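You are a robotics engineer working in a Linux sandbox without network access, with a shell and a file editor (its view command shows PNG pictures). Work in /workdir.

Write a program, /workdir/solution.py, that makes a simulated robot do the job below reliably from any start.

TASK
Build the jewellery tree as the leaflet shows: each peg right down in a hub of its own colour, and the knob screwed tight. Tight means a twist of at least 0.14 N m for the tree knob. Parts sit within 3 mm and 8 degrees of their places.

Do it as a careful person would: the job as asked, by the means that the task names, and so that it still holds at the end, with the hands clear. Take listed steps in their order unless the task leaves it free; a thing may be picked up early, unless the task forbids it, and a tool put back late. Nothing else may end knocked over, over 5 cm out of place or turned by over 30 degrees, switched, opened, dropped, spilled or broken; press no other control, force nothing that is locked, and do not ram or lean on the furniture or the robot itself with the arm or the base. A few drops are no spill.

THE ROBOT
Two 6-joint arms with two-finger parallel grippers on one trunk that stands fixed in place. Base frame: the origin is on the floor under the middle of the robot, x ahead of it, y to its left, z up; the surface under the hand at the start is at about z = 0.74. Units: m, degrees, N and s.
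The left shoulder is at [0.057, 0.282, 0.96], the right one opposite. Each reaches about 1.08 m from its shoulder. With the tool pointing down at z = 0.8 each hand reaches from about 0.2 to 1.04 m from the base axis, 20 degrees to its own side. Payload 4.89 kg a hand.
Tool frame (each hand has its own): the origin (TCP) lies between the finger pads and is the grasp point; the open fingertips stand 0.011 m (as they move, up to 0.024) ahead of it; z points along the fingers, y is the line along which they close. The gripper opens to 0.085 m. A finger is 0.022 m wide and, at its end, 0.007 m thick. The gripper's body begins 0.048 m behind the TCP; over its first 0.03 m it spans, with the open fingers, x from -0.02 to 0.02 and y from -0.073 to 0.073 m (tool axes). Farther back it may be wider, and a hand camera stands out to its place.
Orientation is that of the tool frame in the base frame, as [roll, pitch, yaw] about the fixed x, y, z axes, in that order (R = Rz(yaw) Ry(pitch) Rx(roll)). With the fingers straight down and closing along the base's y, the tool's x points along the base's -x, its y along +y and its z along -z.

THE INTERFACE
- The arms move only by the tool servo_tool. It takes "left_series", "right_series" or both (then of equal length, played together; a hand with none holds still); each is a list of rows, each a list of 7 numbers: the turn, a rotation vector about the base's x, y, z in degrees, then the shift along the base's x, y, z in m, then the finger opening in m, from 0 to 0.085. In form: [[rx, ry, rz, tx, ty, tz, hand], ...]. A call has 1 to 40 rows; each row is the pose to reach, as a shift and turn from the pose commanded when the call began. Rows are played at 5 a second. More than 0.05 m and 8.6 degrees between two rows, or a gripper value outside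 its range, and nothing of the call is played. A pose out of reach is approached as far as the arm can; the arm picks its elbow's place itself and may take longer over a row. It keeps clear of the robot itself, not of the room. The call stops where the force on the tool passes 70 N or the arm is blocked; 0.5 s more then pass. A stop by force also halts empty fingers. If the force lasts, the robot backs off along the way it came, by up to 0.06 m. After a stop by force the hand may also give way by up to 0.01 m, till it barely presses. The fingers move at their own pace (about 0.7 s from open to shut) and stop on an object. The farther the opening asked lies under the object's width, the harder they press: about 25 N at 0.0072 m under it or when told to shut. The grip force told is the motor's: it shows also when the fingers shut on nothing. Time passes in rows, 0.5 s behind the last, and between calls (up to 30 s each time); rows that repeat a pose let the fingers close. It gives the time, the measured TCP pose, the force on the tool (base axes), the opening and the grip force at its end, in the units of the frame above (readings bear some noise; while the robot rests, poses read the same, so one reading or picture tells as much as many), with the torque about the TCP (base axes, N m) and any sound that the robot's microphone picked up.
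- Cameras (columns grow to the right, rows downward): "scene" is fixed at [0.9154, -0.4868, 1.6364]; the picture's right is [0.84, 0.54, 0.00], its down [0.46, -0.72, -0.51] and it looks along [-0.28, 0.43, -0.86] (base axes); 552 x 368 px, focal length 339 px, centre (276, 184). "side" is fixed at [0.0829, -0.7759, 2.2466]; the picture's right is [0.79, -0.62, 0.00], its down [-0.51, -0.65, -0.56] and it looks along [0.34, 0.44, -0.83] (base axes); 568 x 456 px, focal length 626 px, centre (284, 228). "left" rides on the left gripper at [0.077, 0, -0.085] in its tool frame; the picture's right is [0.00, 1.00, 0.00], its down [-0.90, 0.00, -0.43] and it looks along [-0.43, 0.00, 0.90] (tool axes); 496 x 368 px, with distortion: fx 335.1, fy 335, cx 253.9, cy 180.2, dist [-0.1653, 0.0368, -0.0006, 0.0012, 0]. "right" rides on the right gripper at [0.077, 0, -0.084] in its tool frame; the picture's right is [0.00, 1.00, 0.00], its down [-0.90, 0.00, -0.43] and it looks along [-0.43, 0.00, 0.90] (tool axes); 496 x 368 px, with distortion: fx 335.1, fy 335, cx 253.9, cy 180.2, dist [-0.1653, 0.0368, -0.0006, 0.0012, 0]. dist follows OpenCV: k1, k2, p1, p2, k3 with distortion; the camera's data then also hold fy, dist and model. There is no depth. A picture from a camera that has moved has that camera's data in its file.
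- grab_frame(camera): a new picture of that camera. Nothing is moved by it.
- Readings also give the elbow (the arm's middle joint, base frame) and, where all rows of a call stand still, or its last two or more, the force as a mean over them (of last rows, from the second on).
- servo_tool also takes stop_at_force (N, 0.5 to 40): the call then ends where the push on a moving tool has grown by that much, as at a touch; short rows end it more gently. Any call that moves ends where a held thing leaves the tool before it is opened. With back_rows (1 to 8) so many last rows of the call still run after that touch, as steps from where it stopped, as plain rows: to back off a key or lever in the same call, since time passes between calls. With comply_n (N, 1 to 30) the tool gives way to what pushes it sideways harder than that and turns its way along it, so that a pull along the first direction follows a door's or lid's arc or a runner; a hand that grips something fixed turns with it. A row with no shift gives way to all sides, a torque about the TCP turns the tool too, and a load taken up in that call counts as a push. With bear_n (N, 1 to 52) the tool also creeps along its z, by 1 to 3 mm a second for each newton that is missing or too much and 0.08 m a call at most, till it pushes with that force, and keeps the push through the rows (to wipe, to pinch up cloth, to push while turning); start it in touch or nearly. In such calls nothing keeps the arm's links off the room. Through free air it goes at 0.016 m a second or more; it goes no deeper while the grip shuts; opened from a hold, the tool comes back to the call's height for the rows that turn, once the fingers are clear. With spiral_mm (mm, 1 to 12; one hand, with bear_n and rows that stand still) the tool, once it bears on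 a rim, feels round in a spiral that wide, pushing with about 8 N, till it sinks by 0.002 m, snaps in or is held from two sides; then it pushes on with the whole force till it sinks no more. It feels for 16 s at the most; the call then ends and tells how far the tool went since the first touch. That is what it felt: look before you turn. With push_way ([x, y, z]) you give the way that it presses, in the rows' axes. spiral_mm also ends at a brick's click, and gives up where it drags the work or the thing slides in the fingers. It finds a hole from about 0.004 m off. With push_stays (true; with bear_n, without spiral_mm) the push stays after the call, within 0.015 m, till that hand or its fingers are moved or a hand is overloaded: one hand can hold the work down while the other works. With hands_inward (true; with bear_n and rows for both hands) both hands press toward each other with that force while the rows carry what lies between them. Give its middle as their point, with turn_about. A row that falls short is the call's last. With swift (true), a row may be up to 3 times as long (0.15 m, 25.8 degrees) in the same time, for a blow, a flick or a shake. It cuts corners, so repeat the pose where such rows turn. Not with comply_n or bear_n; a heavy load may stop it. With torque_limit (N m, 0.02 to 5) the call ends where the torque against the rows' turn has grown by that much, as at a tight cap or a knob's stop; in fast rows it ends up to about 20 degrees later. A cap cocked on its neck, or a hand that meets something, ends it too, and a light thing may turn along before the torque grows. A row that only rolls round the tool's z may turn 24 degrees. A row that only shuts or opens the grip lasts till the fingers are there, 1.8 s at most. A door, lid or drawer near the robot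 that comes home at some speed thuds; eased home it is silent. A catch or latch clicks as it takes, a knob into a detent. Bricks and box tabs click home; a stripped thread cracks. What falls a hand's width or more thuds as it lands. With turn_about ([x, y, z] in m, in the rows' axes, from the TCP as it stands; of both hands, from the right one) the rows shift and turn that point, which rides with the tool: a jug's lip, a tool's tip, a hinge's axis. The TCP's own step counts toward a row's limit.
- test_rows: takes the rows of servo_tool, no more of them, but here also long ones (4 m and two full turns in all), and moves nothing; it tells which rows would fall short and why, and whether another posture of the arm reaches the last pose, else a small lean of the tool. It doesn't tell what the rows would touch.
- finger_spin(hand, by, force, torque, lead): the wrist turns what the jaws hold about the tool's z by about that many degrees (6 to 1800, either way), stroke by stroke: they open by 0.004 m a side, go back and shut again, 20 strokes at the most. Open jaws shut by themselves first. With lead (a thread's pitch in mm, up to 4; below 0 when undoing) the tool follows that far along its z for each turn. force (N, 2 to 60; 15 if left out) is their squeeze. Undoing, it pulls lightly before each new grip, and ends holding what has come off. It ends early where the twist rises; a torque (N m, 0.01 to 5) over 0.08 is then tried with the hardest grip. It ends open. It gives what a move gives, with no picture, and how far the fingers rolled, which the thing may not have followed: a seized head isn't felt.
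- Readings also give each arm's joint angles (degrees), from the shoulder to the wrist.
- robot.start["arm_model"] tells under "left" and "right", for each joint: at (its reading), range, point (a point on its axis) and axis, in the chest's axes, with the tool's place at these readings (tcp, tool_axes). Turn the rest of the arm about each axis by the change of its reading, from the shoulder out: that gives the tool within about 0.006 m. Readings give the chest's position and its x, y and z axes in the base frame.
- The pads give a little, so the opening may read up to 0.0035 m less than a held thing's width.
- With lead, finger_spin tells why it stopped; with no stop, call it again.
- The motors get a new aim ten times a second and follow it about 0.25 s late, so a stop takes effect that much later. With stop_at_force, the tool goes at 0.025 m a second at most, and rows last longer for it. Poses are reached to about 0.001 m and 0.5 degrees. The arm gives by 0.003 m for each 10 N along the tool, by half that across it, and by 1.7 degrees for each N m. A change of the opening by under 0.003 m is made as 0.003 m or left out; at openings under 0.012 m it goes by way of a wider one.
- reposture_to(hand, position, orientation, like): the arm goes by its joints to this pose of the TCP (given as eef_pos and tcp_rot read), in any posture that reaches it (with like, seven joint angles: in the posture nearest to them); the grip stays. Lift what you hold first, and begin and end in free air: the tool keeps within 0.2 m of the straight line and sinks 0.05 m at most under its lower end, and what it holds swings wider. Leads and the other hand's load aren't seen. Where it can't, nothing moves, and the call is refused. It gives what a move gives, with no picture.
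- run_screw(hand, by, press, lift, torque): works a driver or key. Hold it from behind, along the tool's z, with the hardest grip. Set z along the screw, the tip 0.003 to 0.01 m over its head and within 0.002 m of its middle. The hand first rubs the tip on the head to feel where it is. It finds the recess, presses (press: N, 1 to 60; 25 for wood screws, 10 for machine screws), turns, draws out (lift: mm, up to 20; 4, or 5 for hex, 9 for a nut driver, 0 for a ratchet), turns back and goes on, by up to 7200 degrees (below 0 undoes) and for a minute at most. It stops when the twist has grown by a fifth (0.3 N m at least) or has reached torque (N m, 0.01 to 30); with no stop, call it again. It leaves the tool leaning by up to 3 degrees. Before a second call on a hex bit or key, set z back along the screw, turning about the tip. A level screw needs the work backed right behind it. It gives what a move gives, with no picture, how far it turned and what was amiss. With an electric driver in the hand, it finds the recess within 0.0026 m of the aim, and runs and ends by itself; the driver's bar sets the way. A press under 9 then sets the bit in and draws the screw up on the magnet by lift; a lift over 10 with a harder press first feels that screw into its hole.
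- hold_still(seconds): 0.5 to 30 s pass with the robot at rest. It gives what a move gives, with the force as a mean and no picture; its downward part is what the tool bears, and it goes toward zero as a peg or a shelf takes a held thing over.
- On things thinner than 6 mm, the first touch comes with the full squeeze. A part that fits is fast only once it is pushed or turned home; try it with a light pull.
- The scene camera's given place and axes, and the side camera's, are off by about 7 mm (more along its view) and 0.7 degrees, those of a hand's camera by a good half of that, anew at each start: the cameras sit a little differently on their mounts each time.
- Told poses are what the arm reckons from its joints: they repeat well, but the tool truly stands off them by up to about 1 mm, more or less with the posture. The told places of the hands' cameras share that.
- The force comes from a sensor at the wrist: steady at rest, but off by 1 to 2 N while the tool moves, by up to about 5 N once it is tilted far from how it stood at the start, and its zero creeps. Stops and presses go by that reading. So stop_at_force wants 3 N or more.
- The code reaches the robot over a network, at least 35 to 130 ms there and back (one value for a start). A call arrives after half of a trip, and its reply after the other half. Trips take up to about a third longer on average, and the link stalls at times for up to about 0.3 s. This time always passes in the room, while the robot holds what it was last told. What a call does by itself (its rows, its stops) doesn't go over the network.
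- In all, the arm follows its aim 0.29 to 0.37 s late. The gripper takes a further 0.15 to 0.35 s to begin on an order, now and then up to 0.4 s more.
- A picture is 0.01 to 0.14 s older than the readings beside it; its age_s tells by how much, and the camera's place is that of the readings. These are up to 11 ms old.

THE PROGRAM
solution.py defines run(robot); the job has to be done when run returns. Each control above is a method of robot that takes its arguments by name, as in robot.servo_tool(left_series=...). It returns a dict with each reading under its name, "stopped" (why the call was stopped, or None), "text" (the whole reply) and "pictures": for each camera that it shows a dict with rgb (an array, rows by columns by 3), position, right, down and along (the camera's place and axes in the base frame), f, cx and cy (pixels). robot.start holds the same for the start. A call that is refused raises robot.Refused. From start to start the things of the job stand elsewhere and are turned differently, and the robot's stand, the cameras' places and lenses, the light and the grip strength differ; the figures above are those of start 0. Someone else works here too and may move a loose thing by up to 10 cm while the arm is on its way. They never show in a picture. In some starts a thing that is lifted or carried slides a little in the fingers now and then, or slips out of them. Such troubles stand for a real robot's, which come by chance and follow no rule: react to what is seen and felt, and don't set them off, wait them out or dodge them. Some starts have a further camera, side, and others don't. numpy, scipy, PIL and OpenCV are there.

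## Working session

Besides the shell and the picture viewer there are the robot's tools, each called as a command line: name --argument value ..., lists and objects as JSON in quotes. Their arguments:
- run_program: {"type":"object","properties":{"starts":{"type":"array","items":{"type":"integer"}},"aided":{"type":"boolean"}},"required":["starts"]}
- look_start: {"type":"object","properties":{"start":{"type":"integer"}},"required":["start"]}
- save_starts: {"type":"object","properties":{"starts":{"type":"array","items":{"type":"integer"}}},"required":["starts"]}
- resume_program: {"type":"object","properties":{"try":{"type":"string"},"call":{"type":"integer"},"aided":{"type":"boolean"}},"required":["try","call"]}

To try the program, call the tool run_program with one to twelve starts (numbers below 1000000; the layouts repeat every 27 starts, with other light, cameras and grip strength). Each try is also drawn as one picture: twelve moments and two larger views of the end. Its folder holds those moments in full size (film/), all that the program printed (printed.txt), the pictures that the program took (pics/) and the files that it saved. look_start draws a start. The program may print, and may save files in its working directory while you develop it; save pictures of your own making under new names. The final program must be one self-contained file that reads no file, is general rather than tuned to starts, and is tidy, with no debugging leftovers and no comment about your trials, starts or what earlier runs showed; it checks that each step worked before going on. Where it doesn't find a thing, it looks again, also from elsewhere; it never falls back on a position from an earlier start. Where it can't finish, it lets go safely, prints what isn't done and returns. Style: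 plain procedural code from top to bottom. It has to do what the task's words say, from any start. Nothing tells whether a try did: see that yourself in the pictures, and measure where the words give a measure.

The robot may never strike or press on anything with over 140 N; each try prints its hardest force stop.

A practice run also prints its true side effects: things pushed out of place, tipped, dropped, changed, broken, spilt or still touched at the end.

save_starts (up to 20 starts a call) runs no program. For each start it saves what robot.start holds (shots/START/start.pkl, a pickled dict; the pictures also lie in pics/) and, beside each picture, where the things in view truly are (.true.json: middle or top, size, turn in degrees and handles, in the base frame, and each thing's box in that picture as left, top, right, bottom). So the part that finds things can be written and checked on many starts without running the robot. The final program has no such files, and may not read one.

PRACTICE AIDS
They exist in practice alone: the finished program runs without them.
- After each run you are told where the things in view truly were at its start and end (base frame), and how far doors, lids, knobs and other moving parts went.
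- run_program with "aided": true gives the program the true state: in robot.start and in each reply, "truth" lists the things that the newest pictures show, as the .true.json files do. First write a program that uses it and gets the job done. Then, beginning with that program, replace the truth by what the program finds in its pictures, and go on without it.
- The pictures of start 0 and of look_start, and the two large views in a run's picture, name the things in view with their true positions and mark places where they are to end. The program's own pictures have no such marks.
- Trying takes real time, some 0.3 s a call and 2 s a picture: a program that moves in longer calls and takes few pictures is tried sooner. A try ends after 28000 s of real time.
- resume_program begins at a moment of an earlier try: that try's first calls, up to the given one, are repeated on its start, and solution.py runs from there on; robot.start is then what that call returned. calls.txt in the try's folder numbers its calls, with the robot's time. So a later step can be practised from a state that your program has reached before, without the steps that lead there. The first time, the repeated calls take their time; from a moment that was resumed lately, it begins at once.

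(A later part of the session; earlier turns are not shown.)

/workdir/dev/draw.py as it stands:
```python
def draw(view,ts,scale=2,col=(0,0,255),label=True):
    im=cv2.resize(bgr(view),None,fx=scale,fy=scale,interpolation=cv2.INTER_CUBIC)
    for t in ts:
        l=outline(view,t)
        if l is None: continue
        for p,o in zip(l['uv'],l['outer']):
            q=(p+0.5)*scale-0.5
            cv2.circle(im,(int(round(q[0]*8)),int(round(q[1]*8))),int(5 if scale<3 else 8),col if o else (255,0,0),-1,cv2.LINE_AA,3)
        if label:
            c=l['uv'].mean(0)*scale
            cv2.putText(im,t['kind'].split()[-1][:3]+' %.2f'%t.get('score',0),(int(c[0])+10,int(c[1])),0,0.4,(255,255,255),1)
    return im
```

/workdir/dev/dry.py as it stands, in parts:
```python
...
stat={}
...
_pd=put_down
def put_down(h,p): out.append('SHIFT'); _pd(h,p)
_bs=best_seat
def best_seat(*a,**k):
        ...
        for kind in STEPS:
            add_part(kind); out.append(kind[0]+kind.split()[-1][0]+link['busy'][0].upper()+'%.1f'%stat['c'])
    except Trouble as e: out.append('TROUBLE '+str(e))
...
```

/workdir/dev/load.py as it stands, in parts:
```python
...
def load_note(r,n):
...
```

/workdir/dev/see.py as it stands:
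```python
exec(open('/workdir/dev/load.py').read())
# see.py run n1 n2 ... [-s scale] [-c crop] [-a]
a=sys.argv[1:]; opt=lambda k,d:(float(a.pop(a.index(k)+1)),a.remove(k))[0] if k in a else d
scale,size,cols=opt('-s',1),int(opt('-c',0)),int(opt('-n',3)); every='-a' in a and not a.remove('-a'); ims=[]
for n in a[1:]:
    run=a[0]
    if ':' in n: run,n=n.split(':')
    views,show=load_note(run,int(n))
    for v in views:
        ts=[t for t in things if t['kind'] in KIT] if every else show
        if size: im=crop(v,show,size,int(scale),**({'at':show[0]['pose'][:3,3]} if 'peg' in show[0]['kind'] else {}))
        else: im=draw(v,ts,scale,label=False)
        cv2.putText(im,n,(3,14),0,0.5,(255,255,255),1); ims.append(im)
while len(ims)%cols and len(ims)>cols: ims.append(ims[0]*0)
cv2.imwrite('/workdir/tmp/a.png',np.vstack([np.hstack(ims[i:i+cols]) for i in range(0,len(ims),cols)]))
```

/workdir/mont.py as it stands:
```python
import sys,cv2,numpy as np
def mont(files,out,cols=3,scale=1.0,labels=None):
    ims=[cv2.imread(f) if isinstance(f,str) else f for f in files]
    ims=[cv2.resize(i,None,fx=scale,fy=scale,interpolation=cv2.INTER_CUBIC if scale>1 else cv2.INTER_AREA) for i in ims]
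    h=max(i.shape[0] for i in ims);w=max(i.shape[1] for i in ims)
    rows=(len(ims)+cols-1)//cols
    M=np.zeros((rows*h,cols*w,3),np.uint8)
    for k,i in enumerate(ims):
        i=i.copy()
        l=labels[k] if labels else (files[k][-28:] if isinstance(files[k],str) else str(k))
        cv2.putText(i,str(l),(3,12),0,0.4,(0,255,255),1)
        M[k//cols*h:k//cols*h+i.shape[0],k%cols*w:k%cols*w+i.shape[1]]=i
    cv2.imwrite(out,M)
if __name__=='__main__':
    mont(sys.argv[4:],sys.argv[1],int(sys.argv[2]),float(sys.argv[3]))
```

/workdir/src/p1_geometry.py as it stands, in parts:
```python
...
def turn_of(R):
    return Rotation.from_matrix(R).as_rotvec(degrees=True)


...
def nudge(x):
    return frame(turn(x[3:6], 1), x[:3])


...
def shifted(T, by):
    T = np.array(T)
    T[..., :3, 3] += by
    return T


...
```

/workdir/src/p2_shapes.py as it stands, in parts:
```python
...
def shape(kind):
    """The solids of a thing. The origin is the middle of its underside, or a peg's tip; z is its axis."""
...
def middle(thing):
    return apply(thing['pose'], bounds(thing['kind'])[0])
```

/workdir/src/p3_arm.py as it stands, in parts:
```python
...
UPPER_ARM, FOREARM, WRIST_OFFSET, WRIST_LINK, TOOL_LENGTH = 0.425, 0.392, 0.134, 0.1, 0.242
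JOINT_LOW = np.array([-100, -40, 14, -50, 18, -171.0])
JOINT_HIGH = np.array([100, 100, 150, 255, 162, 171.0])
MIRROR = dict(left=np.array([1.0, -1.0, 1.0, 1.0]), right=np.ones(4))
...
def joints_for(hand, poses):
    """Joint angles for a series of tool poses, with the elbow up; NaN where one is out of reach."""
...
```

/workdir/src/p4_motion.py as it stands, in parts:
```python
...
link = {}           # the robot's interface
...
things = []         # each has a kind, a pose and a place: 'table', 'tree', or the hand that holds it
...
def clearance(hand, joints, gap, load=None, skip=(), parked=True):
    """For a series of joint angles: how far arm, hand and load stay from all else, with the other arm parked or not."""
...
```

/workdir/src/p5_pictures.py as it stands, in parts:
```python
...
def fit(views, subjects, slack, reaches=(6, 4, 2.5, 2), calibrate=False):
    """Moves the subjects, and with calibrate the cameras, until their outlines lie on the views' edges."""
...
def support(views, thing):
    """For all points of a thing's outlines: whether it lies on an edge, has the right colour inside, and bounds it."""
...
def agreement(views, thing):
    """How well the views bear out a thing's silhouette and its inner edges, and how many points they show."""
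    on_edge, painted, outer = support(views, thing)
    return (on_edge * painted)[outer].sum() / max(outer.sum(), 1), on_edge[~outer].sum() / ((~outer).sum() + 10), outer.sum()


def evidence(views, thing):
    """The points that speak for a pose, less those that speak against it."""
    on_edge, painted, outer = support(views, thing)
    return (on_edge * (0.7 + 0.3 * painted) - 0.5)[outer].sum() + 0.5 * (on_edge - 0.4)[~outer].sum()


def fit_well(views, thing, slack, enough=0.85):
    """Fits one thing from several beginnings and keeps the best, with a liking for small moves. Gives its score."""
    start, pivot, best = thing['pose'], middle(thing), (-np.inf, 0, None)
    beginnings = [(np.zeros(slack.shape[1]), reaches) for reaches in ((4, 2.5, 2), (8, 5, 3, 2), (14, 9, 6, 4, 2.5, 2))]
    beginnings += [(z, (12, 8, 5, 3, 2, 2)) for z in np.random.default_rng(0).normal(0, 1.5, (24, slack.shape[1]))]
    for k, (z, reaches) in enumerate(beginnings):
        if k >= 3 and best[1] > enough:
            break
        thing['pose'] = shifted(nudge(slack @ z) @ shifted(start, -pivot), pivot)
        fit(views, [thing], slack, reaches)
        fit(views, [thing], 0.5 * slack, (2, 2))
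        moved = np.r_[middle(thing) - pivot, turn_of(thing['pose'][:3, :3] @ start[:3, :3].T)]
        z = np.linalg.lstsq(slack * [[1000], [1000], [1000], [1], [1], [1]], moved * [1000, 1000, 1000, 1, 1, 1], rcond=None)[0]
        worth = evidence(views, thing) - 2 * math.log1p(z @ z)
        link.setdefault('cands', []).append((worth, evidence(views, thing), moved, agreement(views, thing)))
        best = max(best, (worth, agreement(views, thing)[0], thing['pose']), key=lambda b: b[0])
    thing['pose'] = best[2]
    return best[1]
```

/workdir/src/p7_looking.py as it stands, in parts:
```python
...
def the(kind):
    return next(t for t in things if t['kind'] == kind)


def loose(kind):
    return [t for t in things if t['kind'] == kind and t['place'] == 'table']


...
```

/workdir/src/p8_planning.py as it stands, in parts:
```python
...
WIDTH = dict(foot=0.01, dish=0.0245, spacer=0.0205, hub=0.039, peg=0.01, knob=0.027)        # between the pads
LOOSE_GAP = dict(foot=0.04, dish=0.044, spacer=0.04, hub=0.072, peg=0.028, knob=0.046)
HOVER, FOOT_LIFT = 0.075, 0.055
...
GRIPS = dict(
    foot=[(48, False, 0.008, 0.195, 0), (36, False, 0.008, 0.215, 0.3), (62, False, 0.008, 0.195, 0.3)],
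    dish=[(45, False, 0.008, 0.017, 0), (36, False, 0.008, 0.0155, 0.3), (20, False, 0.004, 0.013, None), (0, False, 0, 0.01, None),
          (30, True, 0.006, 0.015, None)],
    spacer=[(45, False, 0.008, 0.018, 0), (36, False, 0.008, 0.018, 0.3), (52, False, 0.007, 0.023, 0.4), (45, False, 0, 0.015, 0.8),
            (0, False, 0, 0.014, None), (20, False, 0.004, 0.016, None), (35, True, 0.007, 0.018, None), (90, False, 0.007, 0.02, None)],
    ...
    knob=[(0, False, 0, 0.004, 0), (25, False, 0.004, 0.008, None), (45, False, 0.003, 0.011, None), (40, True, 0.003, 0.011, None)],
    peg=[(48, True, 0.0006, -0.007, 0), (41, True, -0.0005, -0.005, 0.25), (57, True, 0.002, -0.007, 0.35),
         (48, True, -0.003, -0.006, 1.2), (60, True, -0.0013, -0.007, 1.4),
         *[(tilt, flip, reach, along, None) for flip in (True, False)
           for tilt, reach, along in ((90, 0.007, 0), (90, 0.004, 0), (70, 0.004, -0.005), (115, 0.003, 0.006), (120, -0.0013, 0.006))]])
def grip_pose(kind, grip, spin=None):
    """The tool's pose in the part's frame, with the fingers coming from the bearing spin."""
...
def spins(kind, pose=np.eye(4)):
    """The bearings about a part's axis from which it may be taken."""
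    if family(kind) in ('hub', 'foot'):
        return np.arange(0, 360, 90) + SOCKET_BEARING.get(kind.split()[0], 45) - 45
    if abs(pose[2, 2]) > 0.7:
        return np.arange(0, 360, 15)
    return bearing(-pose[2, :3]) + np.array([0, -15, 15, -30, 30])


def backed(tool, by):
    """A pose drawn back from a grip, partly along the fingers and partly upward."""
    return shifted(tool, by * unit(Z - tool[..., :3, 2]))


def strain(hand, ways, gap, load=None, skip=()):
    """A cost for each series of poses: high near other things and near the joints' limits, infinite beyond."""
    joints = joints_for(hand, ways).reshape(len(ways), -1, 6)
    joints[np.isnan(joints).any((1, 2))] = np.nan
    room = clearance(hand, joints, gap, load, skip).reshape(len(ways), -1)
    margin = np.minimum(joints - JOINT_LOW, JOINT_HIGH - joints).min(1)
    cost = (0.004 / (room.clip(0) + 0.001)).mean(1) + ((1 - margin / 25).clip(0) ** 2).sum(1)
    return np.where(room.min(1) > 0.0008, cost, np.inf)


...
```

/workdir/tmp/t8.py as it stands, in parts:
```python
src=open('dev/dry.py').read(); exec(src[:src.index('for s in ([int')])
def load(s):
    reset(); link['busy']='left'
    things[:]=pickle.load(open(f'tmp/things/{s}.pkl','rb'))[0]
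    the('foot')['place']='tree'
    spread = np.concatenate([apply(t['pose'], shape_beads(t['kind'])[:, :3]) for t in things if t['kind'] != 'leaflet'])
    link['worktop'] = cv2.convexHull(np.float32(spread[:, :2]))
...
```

```bash
cd /workdir && cat > tmp/t12.py <<'EOF'
exec(open('tmp/t8.py').read())
np.set_printoptions(precision=1)
for s,c,hand in ((4,'yellow','right'),(24,'yellow','right'),(0,'pink','left'),(5,'pink','left')):
    load(s); things[:]=[t for t in things if 'rack' in t['kind'] or c+' peg' in t['kind'] or t['kind']=='leaflet']
    p=loose(c+' peg')[1]
    for spin in spins(p['kind'],p['pose'])[:3]:
        tool=p['pose']@grip_pose(p['kind'],GRIPS['peg'][0],spin)
        ways=np.array([backed(tool,by) for by in (0,0.012,0.035,HOVER)]+[shifted(tool,0.04*Z)])
        q=joints_for(hand,ways)
        print(s,c,q[0],clearance(hand,q,0.028)*1000,clearance(hand,q[:1],0.01,skip=[p])*1000,clearance(hand,q,0.028,skip=[the(c+' rack')])*1000)
EOF
python tmp/t12.py
```

```text
4 yellow [nan nan nan nan nan nan] [-1000. -1000. -1000. -1000. -1000.] [-1000.] [-1000. -1000. -1000. -1000. -1000.]
4 yellow [nan nan nan nan nan nan] [-1000. -1000. -1000. -1000. -1000.] [-1000.] [-1000. -1000. -1000. -1000. -1000.]
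4 yellow [-19.2  49.4  74.4  79.7  88.1 160.1] [ 0.   3.9 10.7  5.2 15.5] [1.2] [ 6.5  7.9 10.7  5.2 15.5]
24 yellow [nan nan nan nan nan nan] [-1000. -1000. -1000. -1000. -1000.] [-1000.] [-1000. -1000. -1000. -1000. -1000.]
24 yellow [   7.3   54.    65.3   75.5   96.6 -165. ] [-0.1  3.8 19.9 50.  26.6] [1.1] [ 4.6  7.6 21.6 50.  26.6]
24 yellow [ -0.5  51.1  71.3  79.2  79.7 168.9] [-0.   3.8 19.9 50.  26.6] [1.1] [ 5.   7.9 21.7 50.  26.6]
0 pink [nan nan nan nan nan nan] [-1000. -1000. -1000. -1000. -1000.] [-1000.] [-1000. -1000. -1000. -1000. -1000.]
0 pink [nan nan nan nan nan nan] [-1000. -1000. -1000. -1000. -1000.] [-1000.] [-1000. -1000. -1000. -1000. -1000.]
0 pink [nan nan nan nan nan nan] [-1000. -1000. -1000. -1000. -1000.] [-1000.] [-1000. -1000. -1000. -1000. -1000.]
5 pink [nan nan nan nan nan nan] [-1000. -1000. -1000. -1000. -1000.] [-1000.] [-1000. -1000. -1000. -1000. -1000.]
5 pink [nan nan nan nan nan nan] [-1000. -1000. -1000. -1000. -1000.] [-1000.] [-1000. -1000. -1000. -1000. -1000.]
5 pink [nan nan nan nan nan nan] [-1000. -1000. -1000. -1000. -1000.] [-1000.] [-1000. -1000. -1000. -1000. -1000.]
```

```bash
cd /workdir && python - <<'EOF'
import pickle
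d=pickle.load(open('shots/0/start.pkl','rb'))
m=d['arm_model']
for h in ('left','right'):
    print(h,[ (j['at'],j['range']) for j in (m[h]['joints'] if isinstance(m[h],dict) else m[h])])
EOF
```

```text
Traceback (most recent call last):
  File "<stdin>", line 5, in <module>
KeyError: 'joints'
```

```bash
cd /workdir && python - <<'EOF'
import pickle
d=pickle.load(open('shots/0/start.pkl','rb'))
m=d['arm_model']
print(str(m['right'])[:1500])
EOF
```

```text
{'at': [-2.15, 10.91, 0.0, 85.06, 95.97, 90.03, -2.13], 'range': [[-170.0, 170.0], [-95.0, 112.0], [0.0, 0.0], [2.0, 164.0], [-66.0, 273.0], [-170.0, 170.0], [-175.0, 175.0]], 'point': [[0.06, -0.42, 0.0], [0.0652, -0.2821, 0.0], [0.0652, -0.2821, 0.0], [0.1407, -0.416, 0.4173], [0.5303, -0.4307, 0.3765], [0.5351, -0.3038, 0.3765], [0.635, -0.3076, 0.2765]], 'axis': [[0.0, 0.0, 1.0], [0.0376, 0.9993, 0.0], [0.0, 0.0, 0.0], [0.0376, 0.9993, 0.0], [-0.0376, -0.9993, 0.0], [-0.9993, 0.0376, 0.0001], [-0.0001, -0.0005, -1.0]], 'slides': [False, False, False, False, False, False, False], 'tcp': [0.635, -0.3077, 0.1345], 'tool_axes': [[-1.0, 0.0005, 0.0001], [0.0005, 1.0, -0.0005], [-0.0001, -0.0005, -1.0]]}
```

```bash
cd /workdir && python - <<'EOF'
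def sub(f,a,b):
    s=open(f).read(); assert a in s,(f,a); open(f,'w').write(s.replace(a,b))
sub('src/p3_arm.py','18, -171.0]','18, -173.5]'); sub('src/p3_arm.py','162, 171.0]','162, 173.5]')
sub('src/p8_planning.py',"np.array([0, -15, 15, -30, 30])","np.array([0, -5, 5, -10, 10, -17, 17, -30, 30])")
sub('src/p8_planning.py',"    joints[np.isnan(joints).any((1, 2))] = np.nan\n","    joints[~(np.ptp(joints, axis=1) < 120).all(1)] = np.nan\n")
sub('src/p8_planning.py',"""(57, True, 0.002, -0.007, 0.35),
         (48, True, -0.003, -0.006, 1.2), (60, True, -0.0013, -0.007, 1.4),
""","""(57, True, 0.002, -0.0055, 0.2),
         (66, True, 0.002, -0.003, 0.5), (76, True, 0.0025, -0.002, 0.8), (90, True, 0.004, 0, 1.2),
""")
sub('src/p8_planning.py',"peg=0.028,","peg=0.026,")
sub('src/p5_pictures.py',"        link.setdefault('cands', []).append((worth, evidence(views, thing), moved, agreement(views, thing)))\n","")
sub('dev/dry.py',"out.append(kind[0]+kind.split()[-1][0]+link['busy'][0].upper()+'%.1f'%stat['c'])","out.append((kind[0]+'%d'%stat['g'] if 'peg' in kind else kind.split()[-1][:2])+link['busy'][0].upper()+('%.1f'%stat['c'] if stat['c']>0.6 else ''))")
sub('dev/dry.py',"_bs=best_seat","""_pk=pick
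def pick(h,t,p,own): stat['g']=round(math.degrees(math.acos(-own[2,2]))); return _pk(h,t,p,own)
_bs=best_seat""")
sub('dev/dry.py',"out.append('SHIFT')","out.append('S')")
EOF
(python dev/dry.py $(seq 0 2 26) > tmp/o0.txt 2>&1 & python dev/dry.py $(seq 1 2 26) > tmp/o1.txt 2>&1; wait); cat tmp/o0.txt tmp/o1.txt | sort -n
```

```text
                                                                                     ~~~^^^^^^^^^^^
                                                                                     ~~~^^^^^^^^^^^
                                                                         ~~~^^^^^^^^^^^
                                                                         ~~~^^^^^^^^^^^
                                                                ~~~~~^^^^^^
                                                                ~~~~~^^^^^^
       ~~~~^^^^^^^
       ~~~~^^^^^^^
    add_part(kind); out.append((kind[0]+'%d'%stat['g'] if 'peg' in kind else kind.split()[-1][:2])+link['busy'][0].upper()+('%.1f'%stat['c'] if stat['c']>0.6 else ''))
    add_part(kind); out.append((kind[0]+'%d'%stat['g'] if 'peg' in kind else kind.split()[-1][:2])+link['busy'][0].upper()+('%.1f'%stat['c'] if stat['c']>0.6 else ''))
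    def pick(h,t,p,own): stat['g']=round(math.degrees(math.acos(-own[2,2]))); return _pk(h,t,p,own)
    def pick(h,t,p,own): stat['g']=round(math.degrees(math.acos(-own[2,2]))); return _pk(h,t,p,own)
    hand = next((h for h in HANDS if arms[h]['held']), None) or fetch(kind)
    hand = next((h for h in HANDS if arms[h]['held']), None) or fetch(kind)
    if pick(*take):
    if pick(*take):
    note('grip', thing['kind'], hand, blocked, arm['gap'], arm['force'], arm['squeeze'], link.get('shut'), own[:3, 3] * 1000, own[:3, 2])
    note('grip', thing['kind'], hand, blocked, arm['gap'], arm['force'], arm['squeeze'], link.get('shut'), own[:3, 3] * 1000, own[:3, 2])
    ~~~~~~~~^^^^^^
    ~~~~~~~~^^^^^^
  File "/workdir/dev/dry.py", line 29, in pick
  File "/workdir/dev/dry.py", line 29, in pick
  File "/workdir/dev/dry.py", line 43, in <module>
  File "/workdir/dev/dry.py", line 43, in <module>
  File "/workdir/src/p9a_actions.py", line 37, in pick
  File "/workdir/src/p9a_actions.py", line 37, in pick
  File "/workdir/src/p9a_actions.py", line 66, in fetch
  File "/workdir/src/p9a_actions.py", line 66, in fetch
  File "/workdir/src/p9b_main.py", line 17, in add_part
  File "/workdir/src/p9b_main.py", line 17, in add_part
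KeyError: 'squeeze'
KeyError: 'squeeze'
Traceback (most recent call last):
Traceback (most recent call last):
```

```bash
cd /workdir && head -8 runs/024_start7/log.txt | cut -c1-130; grep -h "foot down" runs/024_*/log.txt; grep -h "^spin\|^knob\|^held knob\|^grip knob\|^look knob" runs/023_start2/log.txt | cut -c1-420; python dev/see.py 024_start7 2 3 4 -s 1 -n 4
```

```text
things #001
rod right [0.7859 0.1671] -2.877 0.9954 ((0.3992 -43.37) (0.7285 -2.877) (0.7205 -1.071) (0.7207 0.2183) (0.7087 0.5891) (0.4642 2
foot down [-0.764 0.3107 0.1193] [0.6 0.7 -5.8] 
rod left [0.6649 0.1585] -38.29 0.02125 ((0.06863 -38.29) (0.0587 -36.42) (0.06605 -23.53) (0.06557 1.401) (0.04883 10.71) (0.0665
rod left [0.736 0.1068] -1.174 0.9856 ((0.3696 -47.13) (0.755 -3.529) (0.7553 -2.769) (0.7579 -2.082) (0.7651 -1.523) (0.7693 -1.1
step dish #005
look dish [1.096 0.9065 -0.078] [0.0843 -0.1923 -0.2191] 0.9482 #006
grip dish right False 0.0232 [0.96 1.23 -0.35] 31.5 0 [-8.09 -2.17 33.38] [0.683 0.183 -0.7071] 
foot down [0.2063 -0.8595 -0.0807] [0.9 0.4 -4.3] 
foot down [0.18 0.23 6.82] [1.5 1.3 -8] 
foot down [-0.764 0.3107 0.1193] [0.6 0.7 -5.8] 
foot down [-0.1058 -0.3745 1.119] [-1.3 -0.1 -5.4] 
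look knob [-0.37 1.45 -0.02] [0.0004 -0.031 -0.0009] 0.8658 #134
grip knob left False 0.0281 [-0.11 0.32 -0.01] 
held knob [1.42 0.2 -1.89] [-0 1.85 0] (0.958 0.1094 46) #135
knob touch [0.16 1.03 10.74] [0 2.2 0] #138
spin [-0.84 0.53 8.64] [0.27 0.93 -0.19] 0.0421 {'stopped': None, 'time_s': 1644.2, 'fingers rolled': 910.0, 'strokes': 6, 'pictures': {}} #139
spin [-0.04 0.53 6.04] [-0.34 0.3 -0.12] 0.041 {'stopped': None, 'time_s': 1708.4, 'fingers rolled': 900.0, 'strokes': 6, 'pictures': {}} #140
spin [-0.44 0.33 4.34] [0.05 0.24 -0.61] 0.041 {'stopped': 'the twist at the wrist rose to the torque asked for', 'time_s': 1770.0, 'fingers rolled': 664.0, 'strokes': 6, 'pictures': {}} #141
```

View /workdir/tmp/a.png

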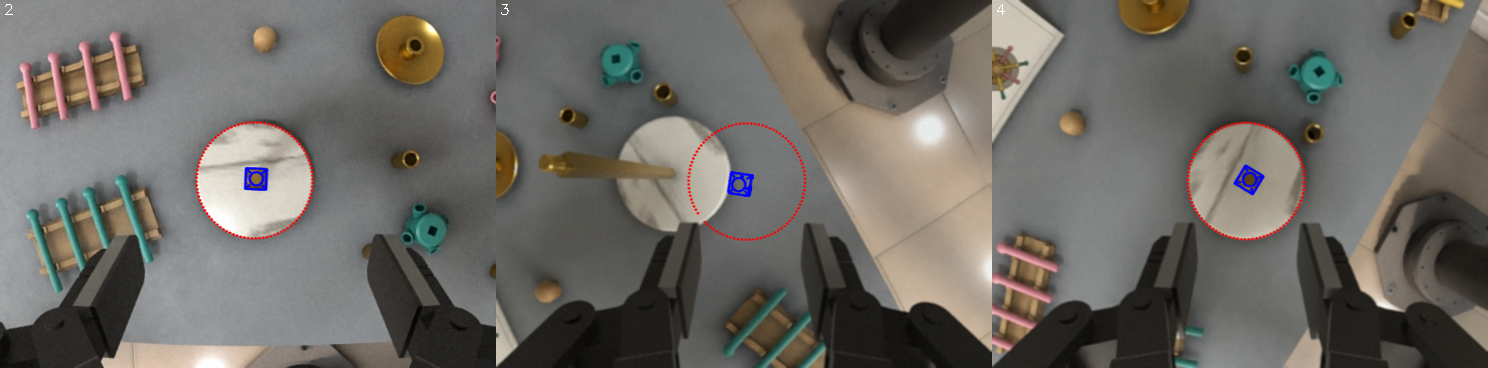

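```bash
cd /workdir && python - <<'EOF'
s=open('src/p5_pictures.py').read()
i=s.index('def evidence')
s=s[:i]+'''def evidence(views, thing):
    """The points that speak for a pose less those against it, and the share of the silhouette that is borne out."""
    on_edge, painted, outer = support(views, thing)
    bounding = (on_edge * (0.7 + 0.3 * painted))[outer]
    return (bounding - 0.5).sum() + 0.5 * (on_edge - 0.4)[~outer].sum(), bounding.sum() / (len(bounding) + 2)


def fit_well(views, thing, slack, enough=0.7):
    """Fits one thing from several beginnings and keeps the best, with a liking for small moves. Gives its score."""
    start, pivot, best = thing['pose'], middle(thing), (-np.inf, 0, None)
    beginnings = [(np.zeros(slack.shape[1]), reaches) for reaches in ((4, 2.5, 2), (8, 5, 3, 2), (14, 9, 6, 4, 2.5, 2))]
    beginnings += [(z * (1 + k / 12), (12, 8, 5, 3, 2, 2)) for k, z in enumerate(np.random.default_rng(0).normal(size=(36, slack.shape[1])))]
    for k, (z, reaches) in enumerate(beginnings):
        if k % 6 == 3 and best[1] > enough:
            break
        thing['pose'] = shifted(nudge(slack @ z) @ shifted(start, -pivot), pivot)
        fit(views, [thing], slack, reaches)
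        fit(views, [thing], 0.5 * slack, (2, 2))
        z = np.linalg.pinv(slack) @ np.r_[middle(thing) - pivot, turn_of(thing['pose'][:3, :3] @ start[:3, :3].T)]
        worth, score = evidence(views, thing)
        best = max(best, (worth - 2 * math.log1p(z @ z), score, thing['pose']), key=lambda b: b[0])
    thing['pose'] = best[2]
    return best[1]


'''
open('src/p5_pictures.py','w').write(s)
EOF
cat > tmp/h6.py <<'EOF'
exec(open('dev/load.py').read())
import collections
R=collections.defaultdict(list)
for run in ['023_start2','024_start1','024_start4','024_start7','024_start8','024_start16']:
    for l in open(f'runs/{run}/log.txt').read().split('\n'):
        w=l.split()
        if w and w[0] in('held','tree','look'):
            views,show=load_note(run,int(l.split('#')[-1]))
            if not show: continue
            t=show[0]; sc=evidence(views,t)[1]
            p=t['pose']; t['pose']=shifted(p,(0.006,0.005,0)); bad=evidence(views,t)[1]; t['pose']=p
            R[w[0],t['kind']].append((sc,bad,run[9:]+':'+l.split('#')[-1]))
for k,v in sorted(R.items()):
    v.sort(); print(k,len(v),' '.join('%.2f(%s)'%(a,c) for a,b,c in v[:3]),'med %.2f'%np.median([a for a,b,c in v]),'off max %.2f'%max(b for a,b,c in v))
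EOF
python tmp/h6.py
```

```text
('held', 'dish') 6 0.50(2:005) 0.86(8:006) 0.91(7:007) med 0.91 off max 0.36
('held', 'knob') 1 0.93(2:135) med 0.93 off max 0.25
('held', 'pink hub') 9 0.85(8:067) 0.87(2:058) 0.87(7:061) med 0.88 off max 0.52
('held', 'pink peg') 4 0.83(2:078) 0.85(2:086) 0.87(2:071) med 0.86 off max 0.25
('held', 'spacer') 17 0.85(7:067) 0.90(1:065) 0.91(2:011) med 0.96 off max 0.66
('held', 'teal hub') 6 0.86(16:015) 0.87(7:017) 0.87(1:016) med 0.87 off max 0.38
('held', 'teal peg') 24 0.79(16:036) 0.81(7:030) 0.83(1:045) med 0.91 off max 0.27
('held', 'yellow hub') 5 0.86(7:072) 0.87(16:070) 0.88(2:101) med 0.88 off max 0.46
('held', 'yellow peg') 20 0.86(7:085) 0.88(2:107) 0.88(16:091) med 0.93 off max 0.38
('look', 'dish') 6 0.93(7:006) 0.95(8:005) 0.97(2:004) med 0.97 off max 0.22
('look', 'knob') 1 0.84(2:134) med 0.84 off max 0.18
('look', 'pink hub') 9 0.16(4:061) 0.85(4:062) 0.87(1:058) med 0.88 off max 0.21
('look', 'pink peg') 5 0.95(2:084) 0.96(2:077) 0.96(2:070) med 0.96 off max 0.20
('look', 'spacer') 17 0.90(7:066) 0.90(4:068) 0.95(2:051) med 0.96 off max 0.27
('look', 'teal hub') 6 0.86(16:014) 0.86(1:015) 0.86(4:015) med 0.86 off max 0.26
('look', 'teal peg') 25 0.25(7:045) 0.88(1:036) 0.90(7:029) med 0.93 off max 0.25
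('look', 'yellow hub') 6 0.05(2:099) 0.85(7:071) 0.87(4:073) med 0.88 off max 0.26
('look', 'yellow peg') 21 0.87(16:090) 0.87(16:098) 0.87(7:101) med 0.89 off max 0.36
('tree', 'foot') 43 0.83(8:055) 0.85(7:057) 0.86(7:062) med 0.90 off max 0.44
('tree', 'pink hub') 8 0.88(2:089) 0.88(2:067) 0.89(2:087) med 0.89 off max 0.30
('tree', 'teal hub') 48 0.19(16:048) 0.81(8:025) 0.83(1:041) med 0.88 off max 0.31
('tree', 'yellow hub') 41 0.75(16:079) 0.81(2:110) 0.82(1:095) med 0.86 off max 0.39
```

```bash
cd /workdir && python dev/see.py 024_start7 45 46 023_start2:99 023_start2:100 024_start16:48 023_start2:5 -s 1 -n 4
```

```text
(no output)
```

View /workdir/tmp/a.png

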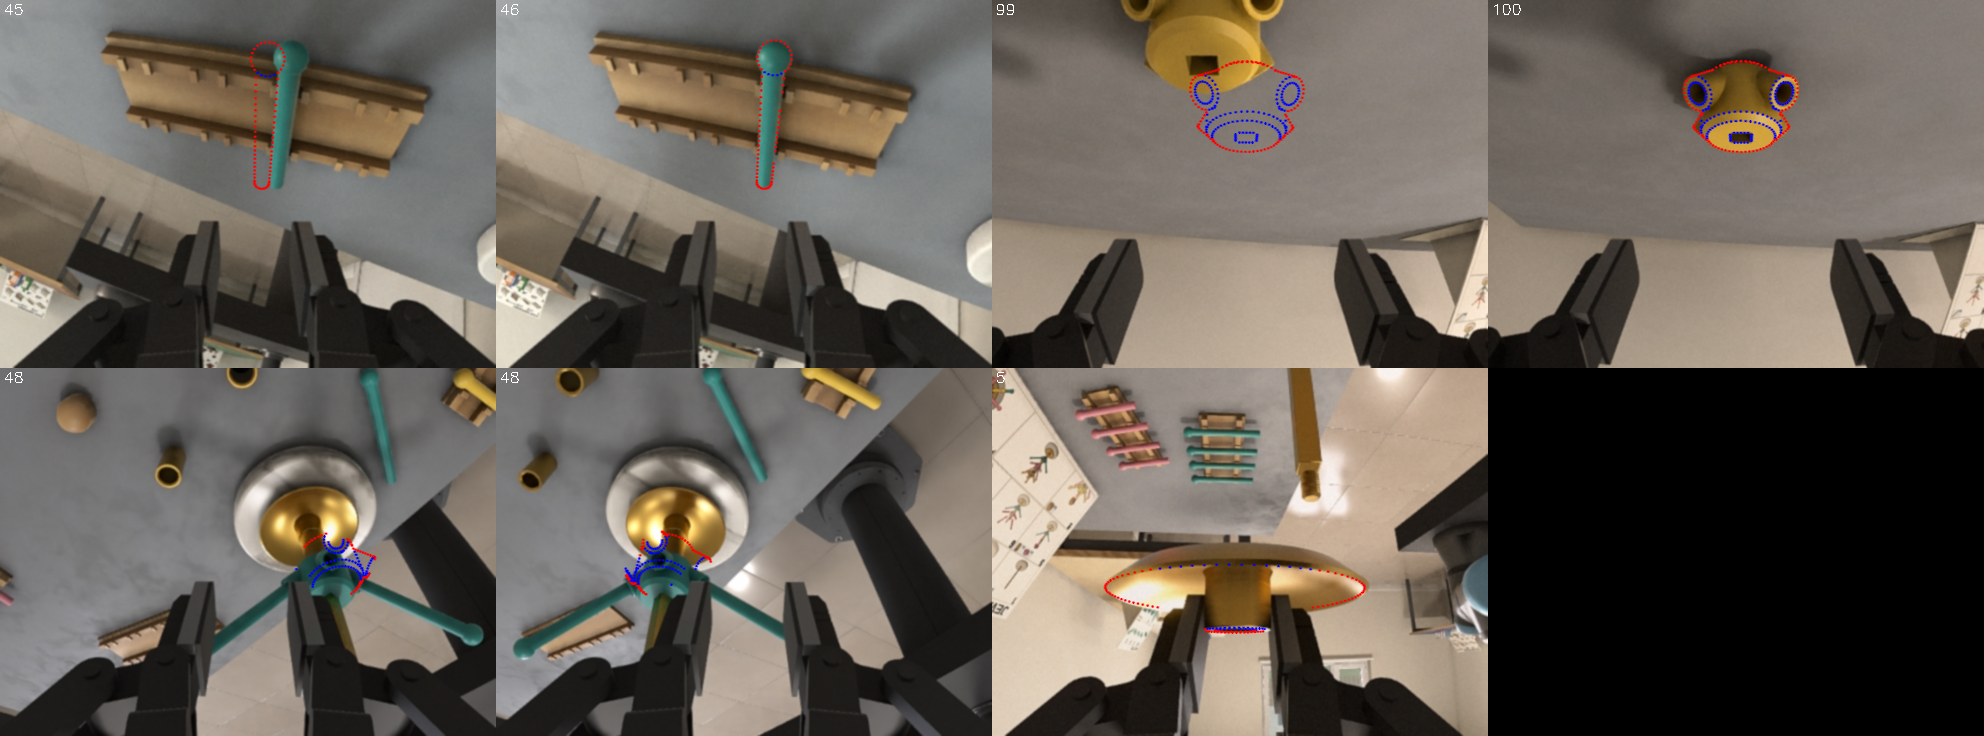

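```bash
cd /workdir && for s in 7 1 16; do grep -hE "^(look|grip) (teal|yellow) peg" runs/024_start$s/log.txt | cut -c1-120 | awk '{if ($1=="look") printf "%s ", $0; else print $4,$5,$6,$7,$8,$9}'; echo; done
```

```text
look teal peg [1.9 -1.78 -0.25] [0.0229 -0.0659 -0.2793] 0.9445 #021 left False 0.0099 [-1.15 -0.48 -2.41]
look teal peg [2.59 -3.69 -0.22] [0.0167 -0.0477 -0.0339] 0.9246 #029 left False 0.0099 [-1.2 -0.36 -2.77]
look teal peg [2.23 -3.26 -0.15] [0.0151 -0.0433 -0.1711] 0.9444 #037 left False 0.0099 [-1.26 -0.48 -2.22]
look teal peg [-2.79 3.49 0.06] [0.0003 -0.0009 -0.0749] 0 #045 look teal peg [-0.0679 -0.3293 -0.2399] [0.0271 -0.0784 -0.0527] 0.9655 #046 left False 0.0099 [-0.97 -0.52 -1.94]
look yellow peg [-0.6194 0.1589 -0.0665] [0.0176 -0.0611 -0.0455] 0.76 #076 right False 0.0097 [0.86 -0.73 1.37]
look yellow peg [-0.4505 -0.1894 -0.0853] [0.0178 -0.0619 -0.2204] 0.771 #084 right False 0.0097 [1.21 -1.09 0.58]
look yellow peg [-1.08 1.81 -0.08] [0.0138 -0.0486 -0.2418] 0.7708 #092 right False 0.0097 [1.52 -0.5 0.63]
look yellow peg [1.23 2.31 -0.05] [-0.0194 0.0671 0.1009] 0.905 #100 right False 0.0097 [1.92 1.09 -0.84]
look yellow peg [0.0664 0.687 0.1266] [-0 0.0096 0.0602] 0.8979 #101 left False 0.0097 [1.5 0.55 1.01]

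look teal peg [0.6057 -0.2941 -0.2971] [0.0391 -0.0899 -0.156] 0.9447 #020 left False 0.01 [0.44 0.26 -0.89]
look teal peg [1.34 -0.91 -0.32] [0.0389 -0.0896 -0.2285] 0.9438 #028 left False 0.01 [0.9 0.66 -0.82]
look teal peg [0.8622 -0.9823 -0.2599] [0.0404 -0.0923 -0.1471] 0.9073 #036 left False 0.01 [0.79 0.76 -0.94]
look teal peg [1.45 -1.8 -0.34] [0.0417 -0.0955 -0.0851] 0.9525 #044 left False 0.01 [0.55 0.61 -0.89]
look yellow peg [0.3476 -1.052 -0.1767] [-0.0106 -0.0654 -0.0589] 0.7803 #074 right False 0.0096 [0.9 0.34 0.89]
look yellow peg [0.01 -2.75 -0.15] [-0.0098 -0.0608 -0.0615] 0.7504 #082 right False 0.0096 [1.34 -0.1 0.56]
look yellow peg [-0.38 -4.54 -0.16] [-0.0097 -0.0604 -0.0224] 0.7726 #090 right False 0.0096 [0.77 -0.45 0.31]
look yellow peg [-0.45 -4.61 -0.14] [-0.0084 -0.0522 0.0724] 0.7783 #098 right False 0.0096 [0.47 -0.88 0.43]

look teal peg [1.6 -1.26 -0.34] [-0.0382 -0.0812 -0.0064] 0.972 #019 left False 0.0099 [-1.19 1.55 0.43]
look teal peg [2.04 -0.55 -0.34] [-0.0377 -0.0802 -0.1015] 0.9692 #027 left False 0.0099 [-1.33 1.69 0.66]
look teal peg [-0.2069 -0.3596 -0.3127] [-0.0362 -0.0768 -0.2104] 0.9884 #035 right False 0.0099 [1.64 2.64 -0.03]
look teal peg [-0.2274 -0.0716 -0.2017] [-0.0319 -0.0677 -0.0848] 0.9638 #043 right False 0.0099 [2.46 2.85 -0.84]
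look yellow peg [-0.3234 -0.4686 -0.0802] [0.0135 -0.0599 -0.3049] 0.7198 #074 right False 0.0096 [1.2 0.81 -1.97]
look yellow peg [-0.1047 -1.098 -0.0737] [0.0127 -0.0559 -0.3137] 0.728 #082 right False 0.0099 [1.78 1.42 -1.52]
look yellow peg [-0.1841 -0.9354 -0.1341] [0.014 -0.0623 -0.3739] 0.7085 #090 right False 0.0099 [1.39 1.73 -1.32]
look yellow peg [0.81 -2.75 -0.18] [0.014 -0.0619 -0.2511] 0.7152 #098 right False 0.0099 [1.6 1.18 -1.82]
```

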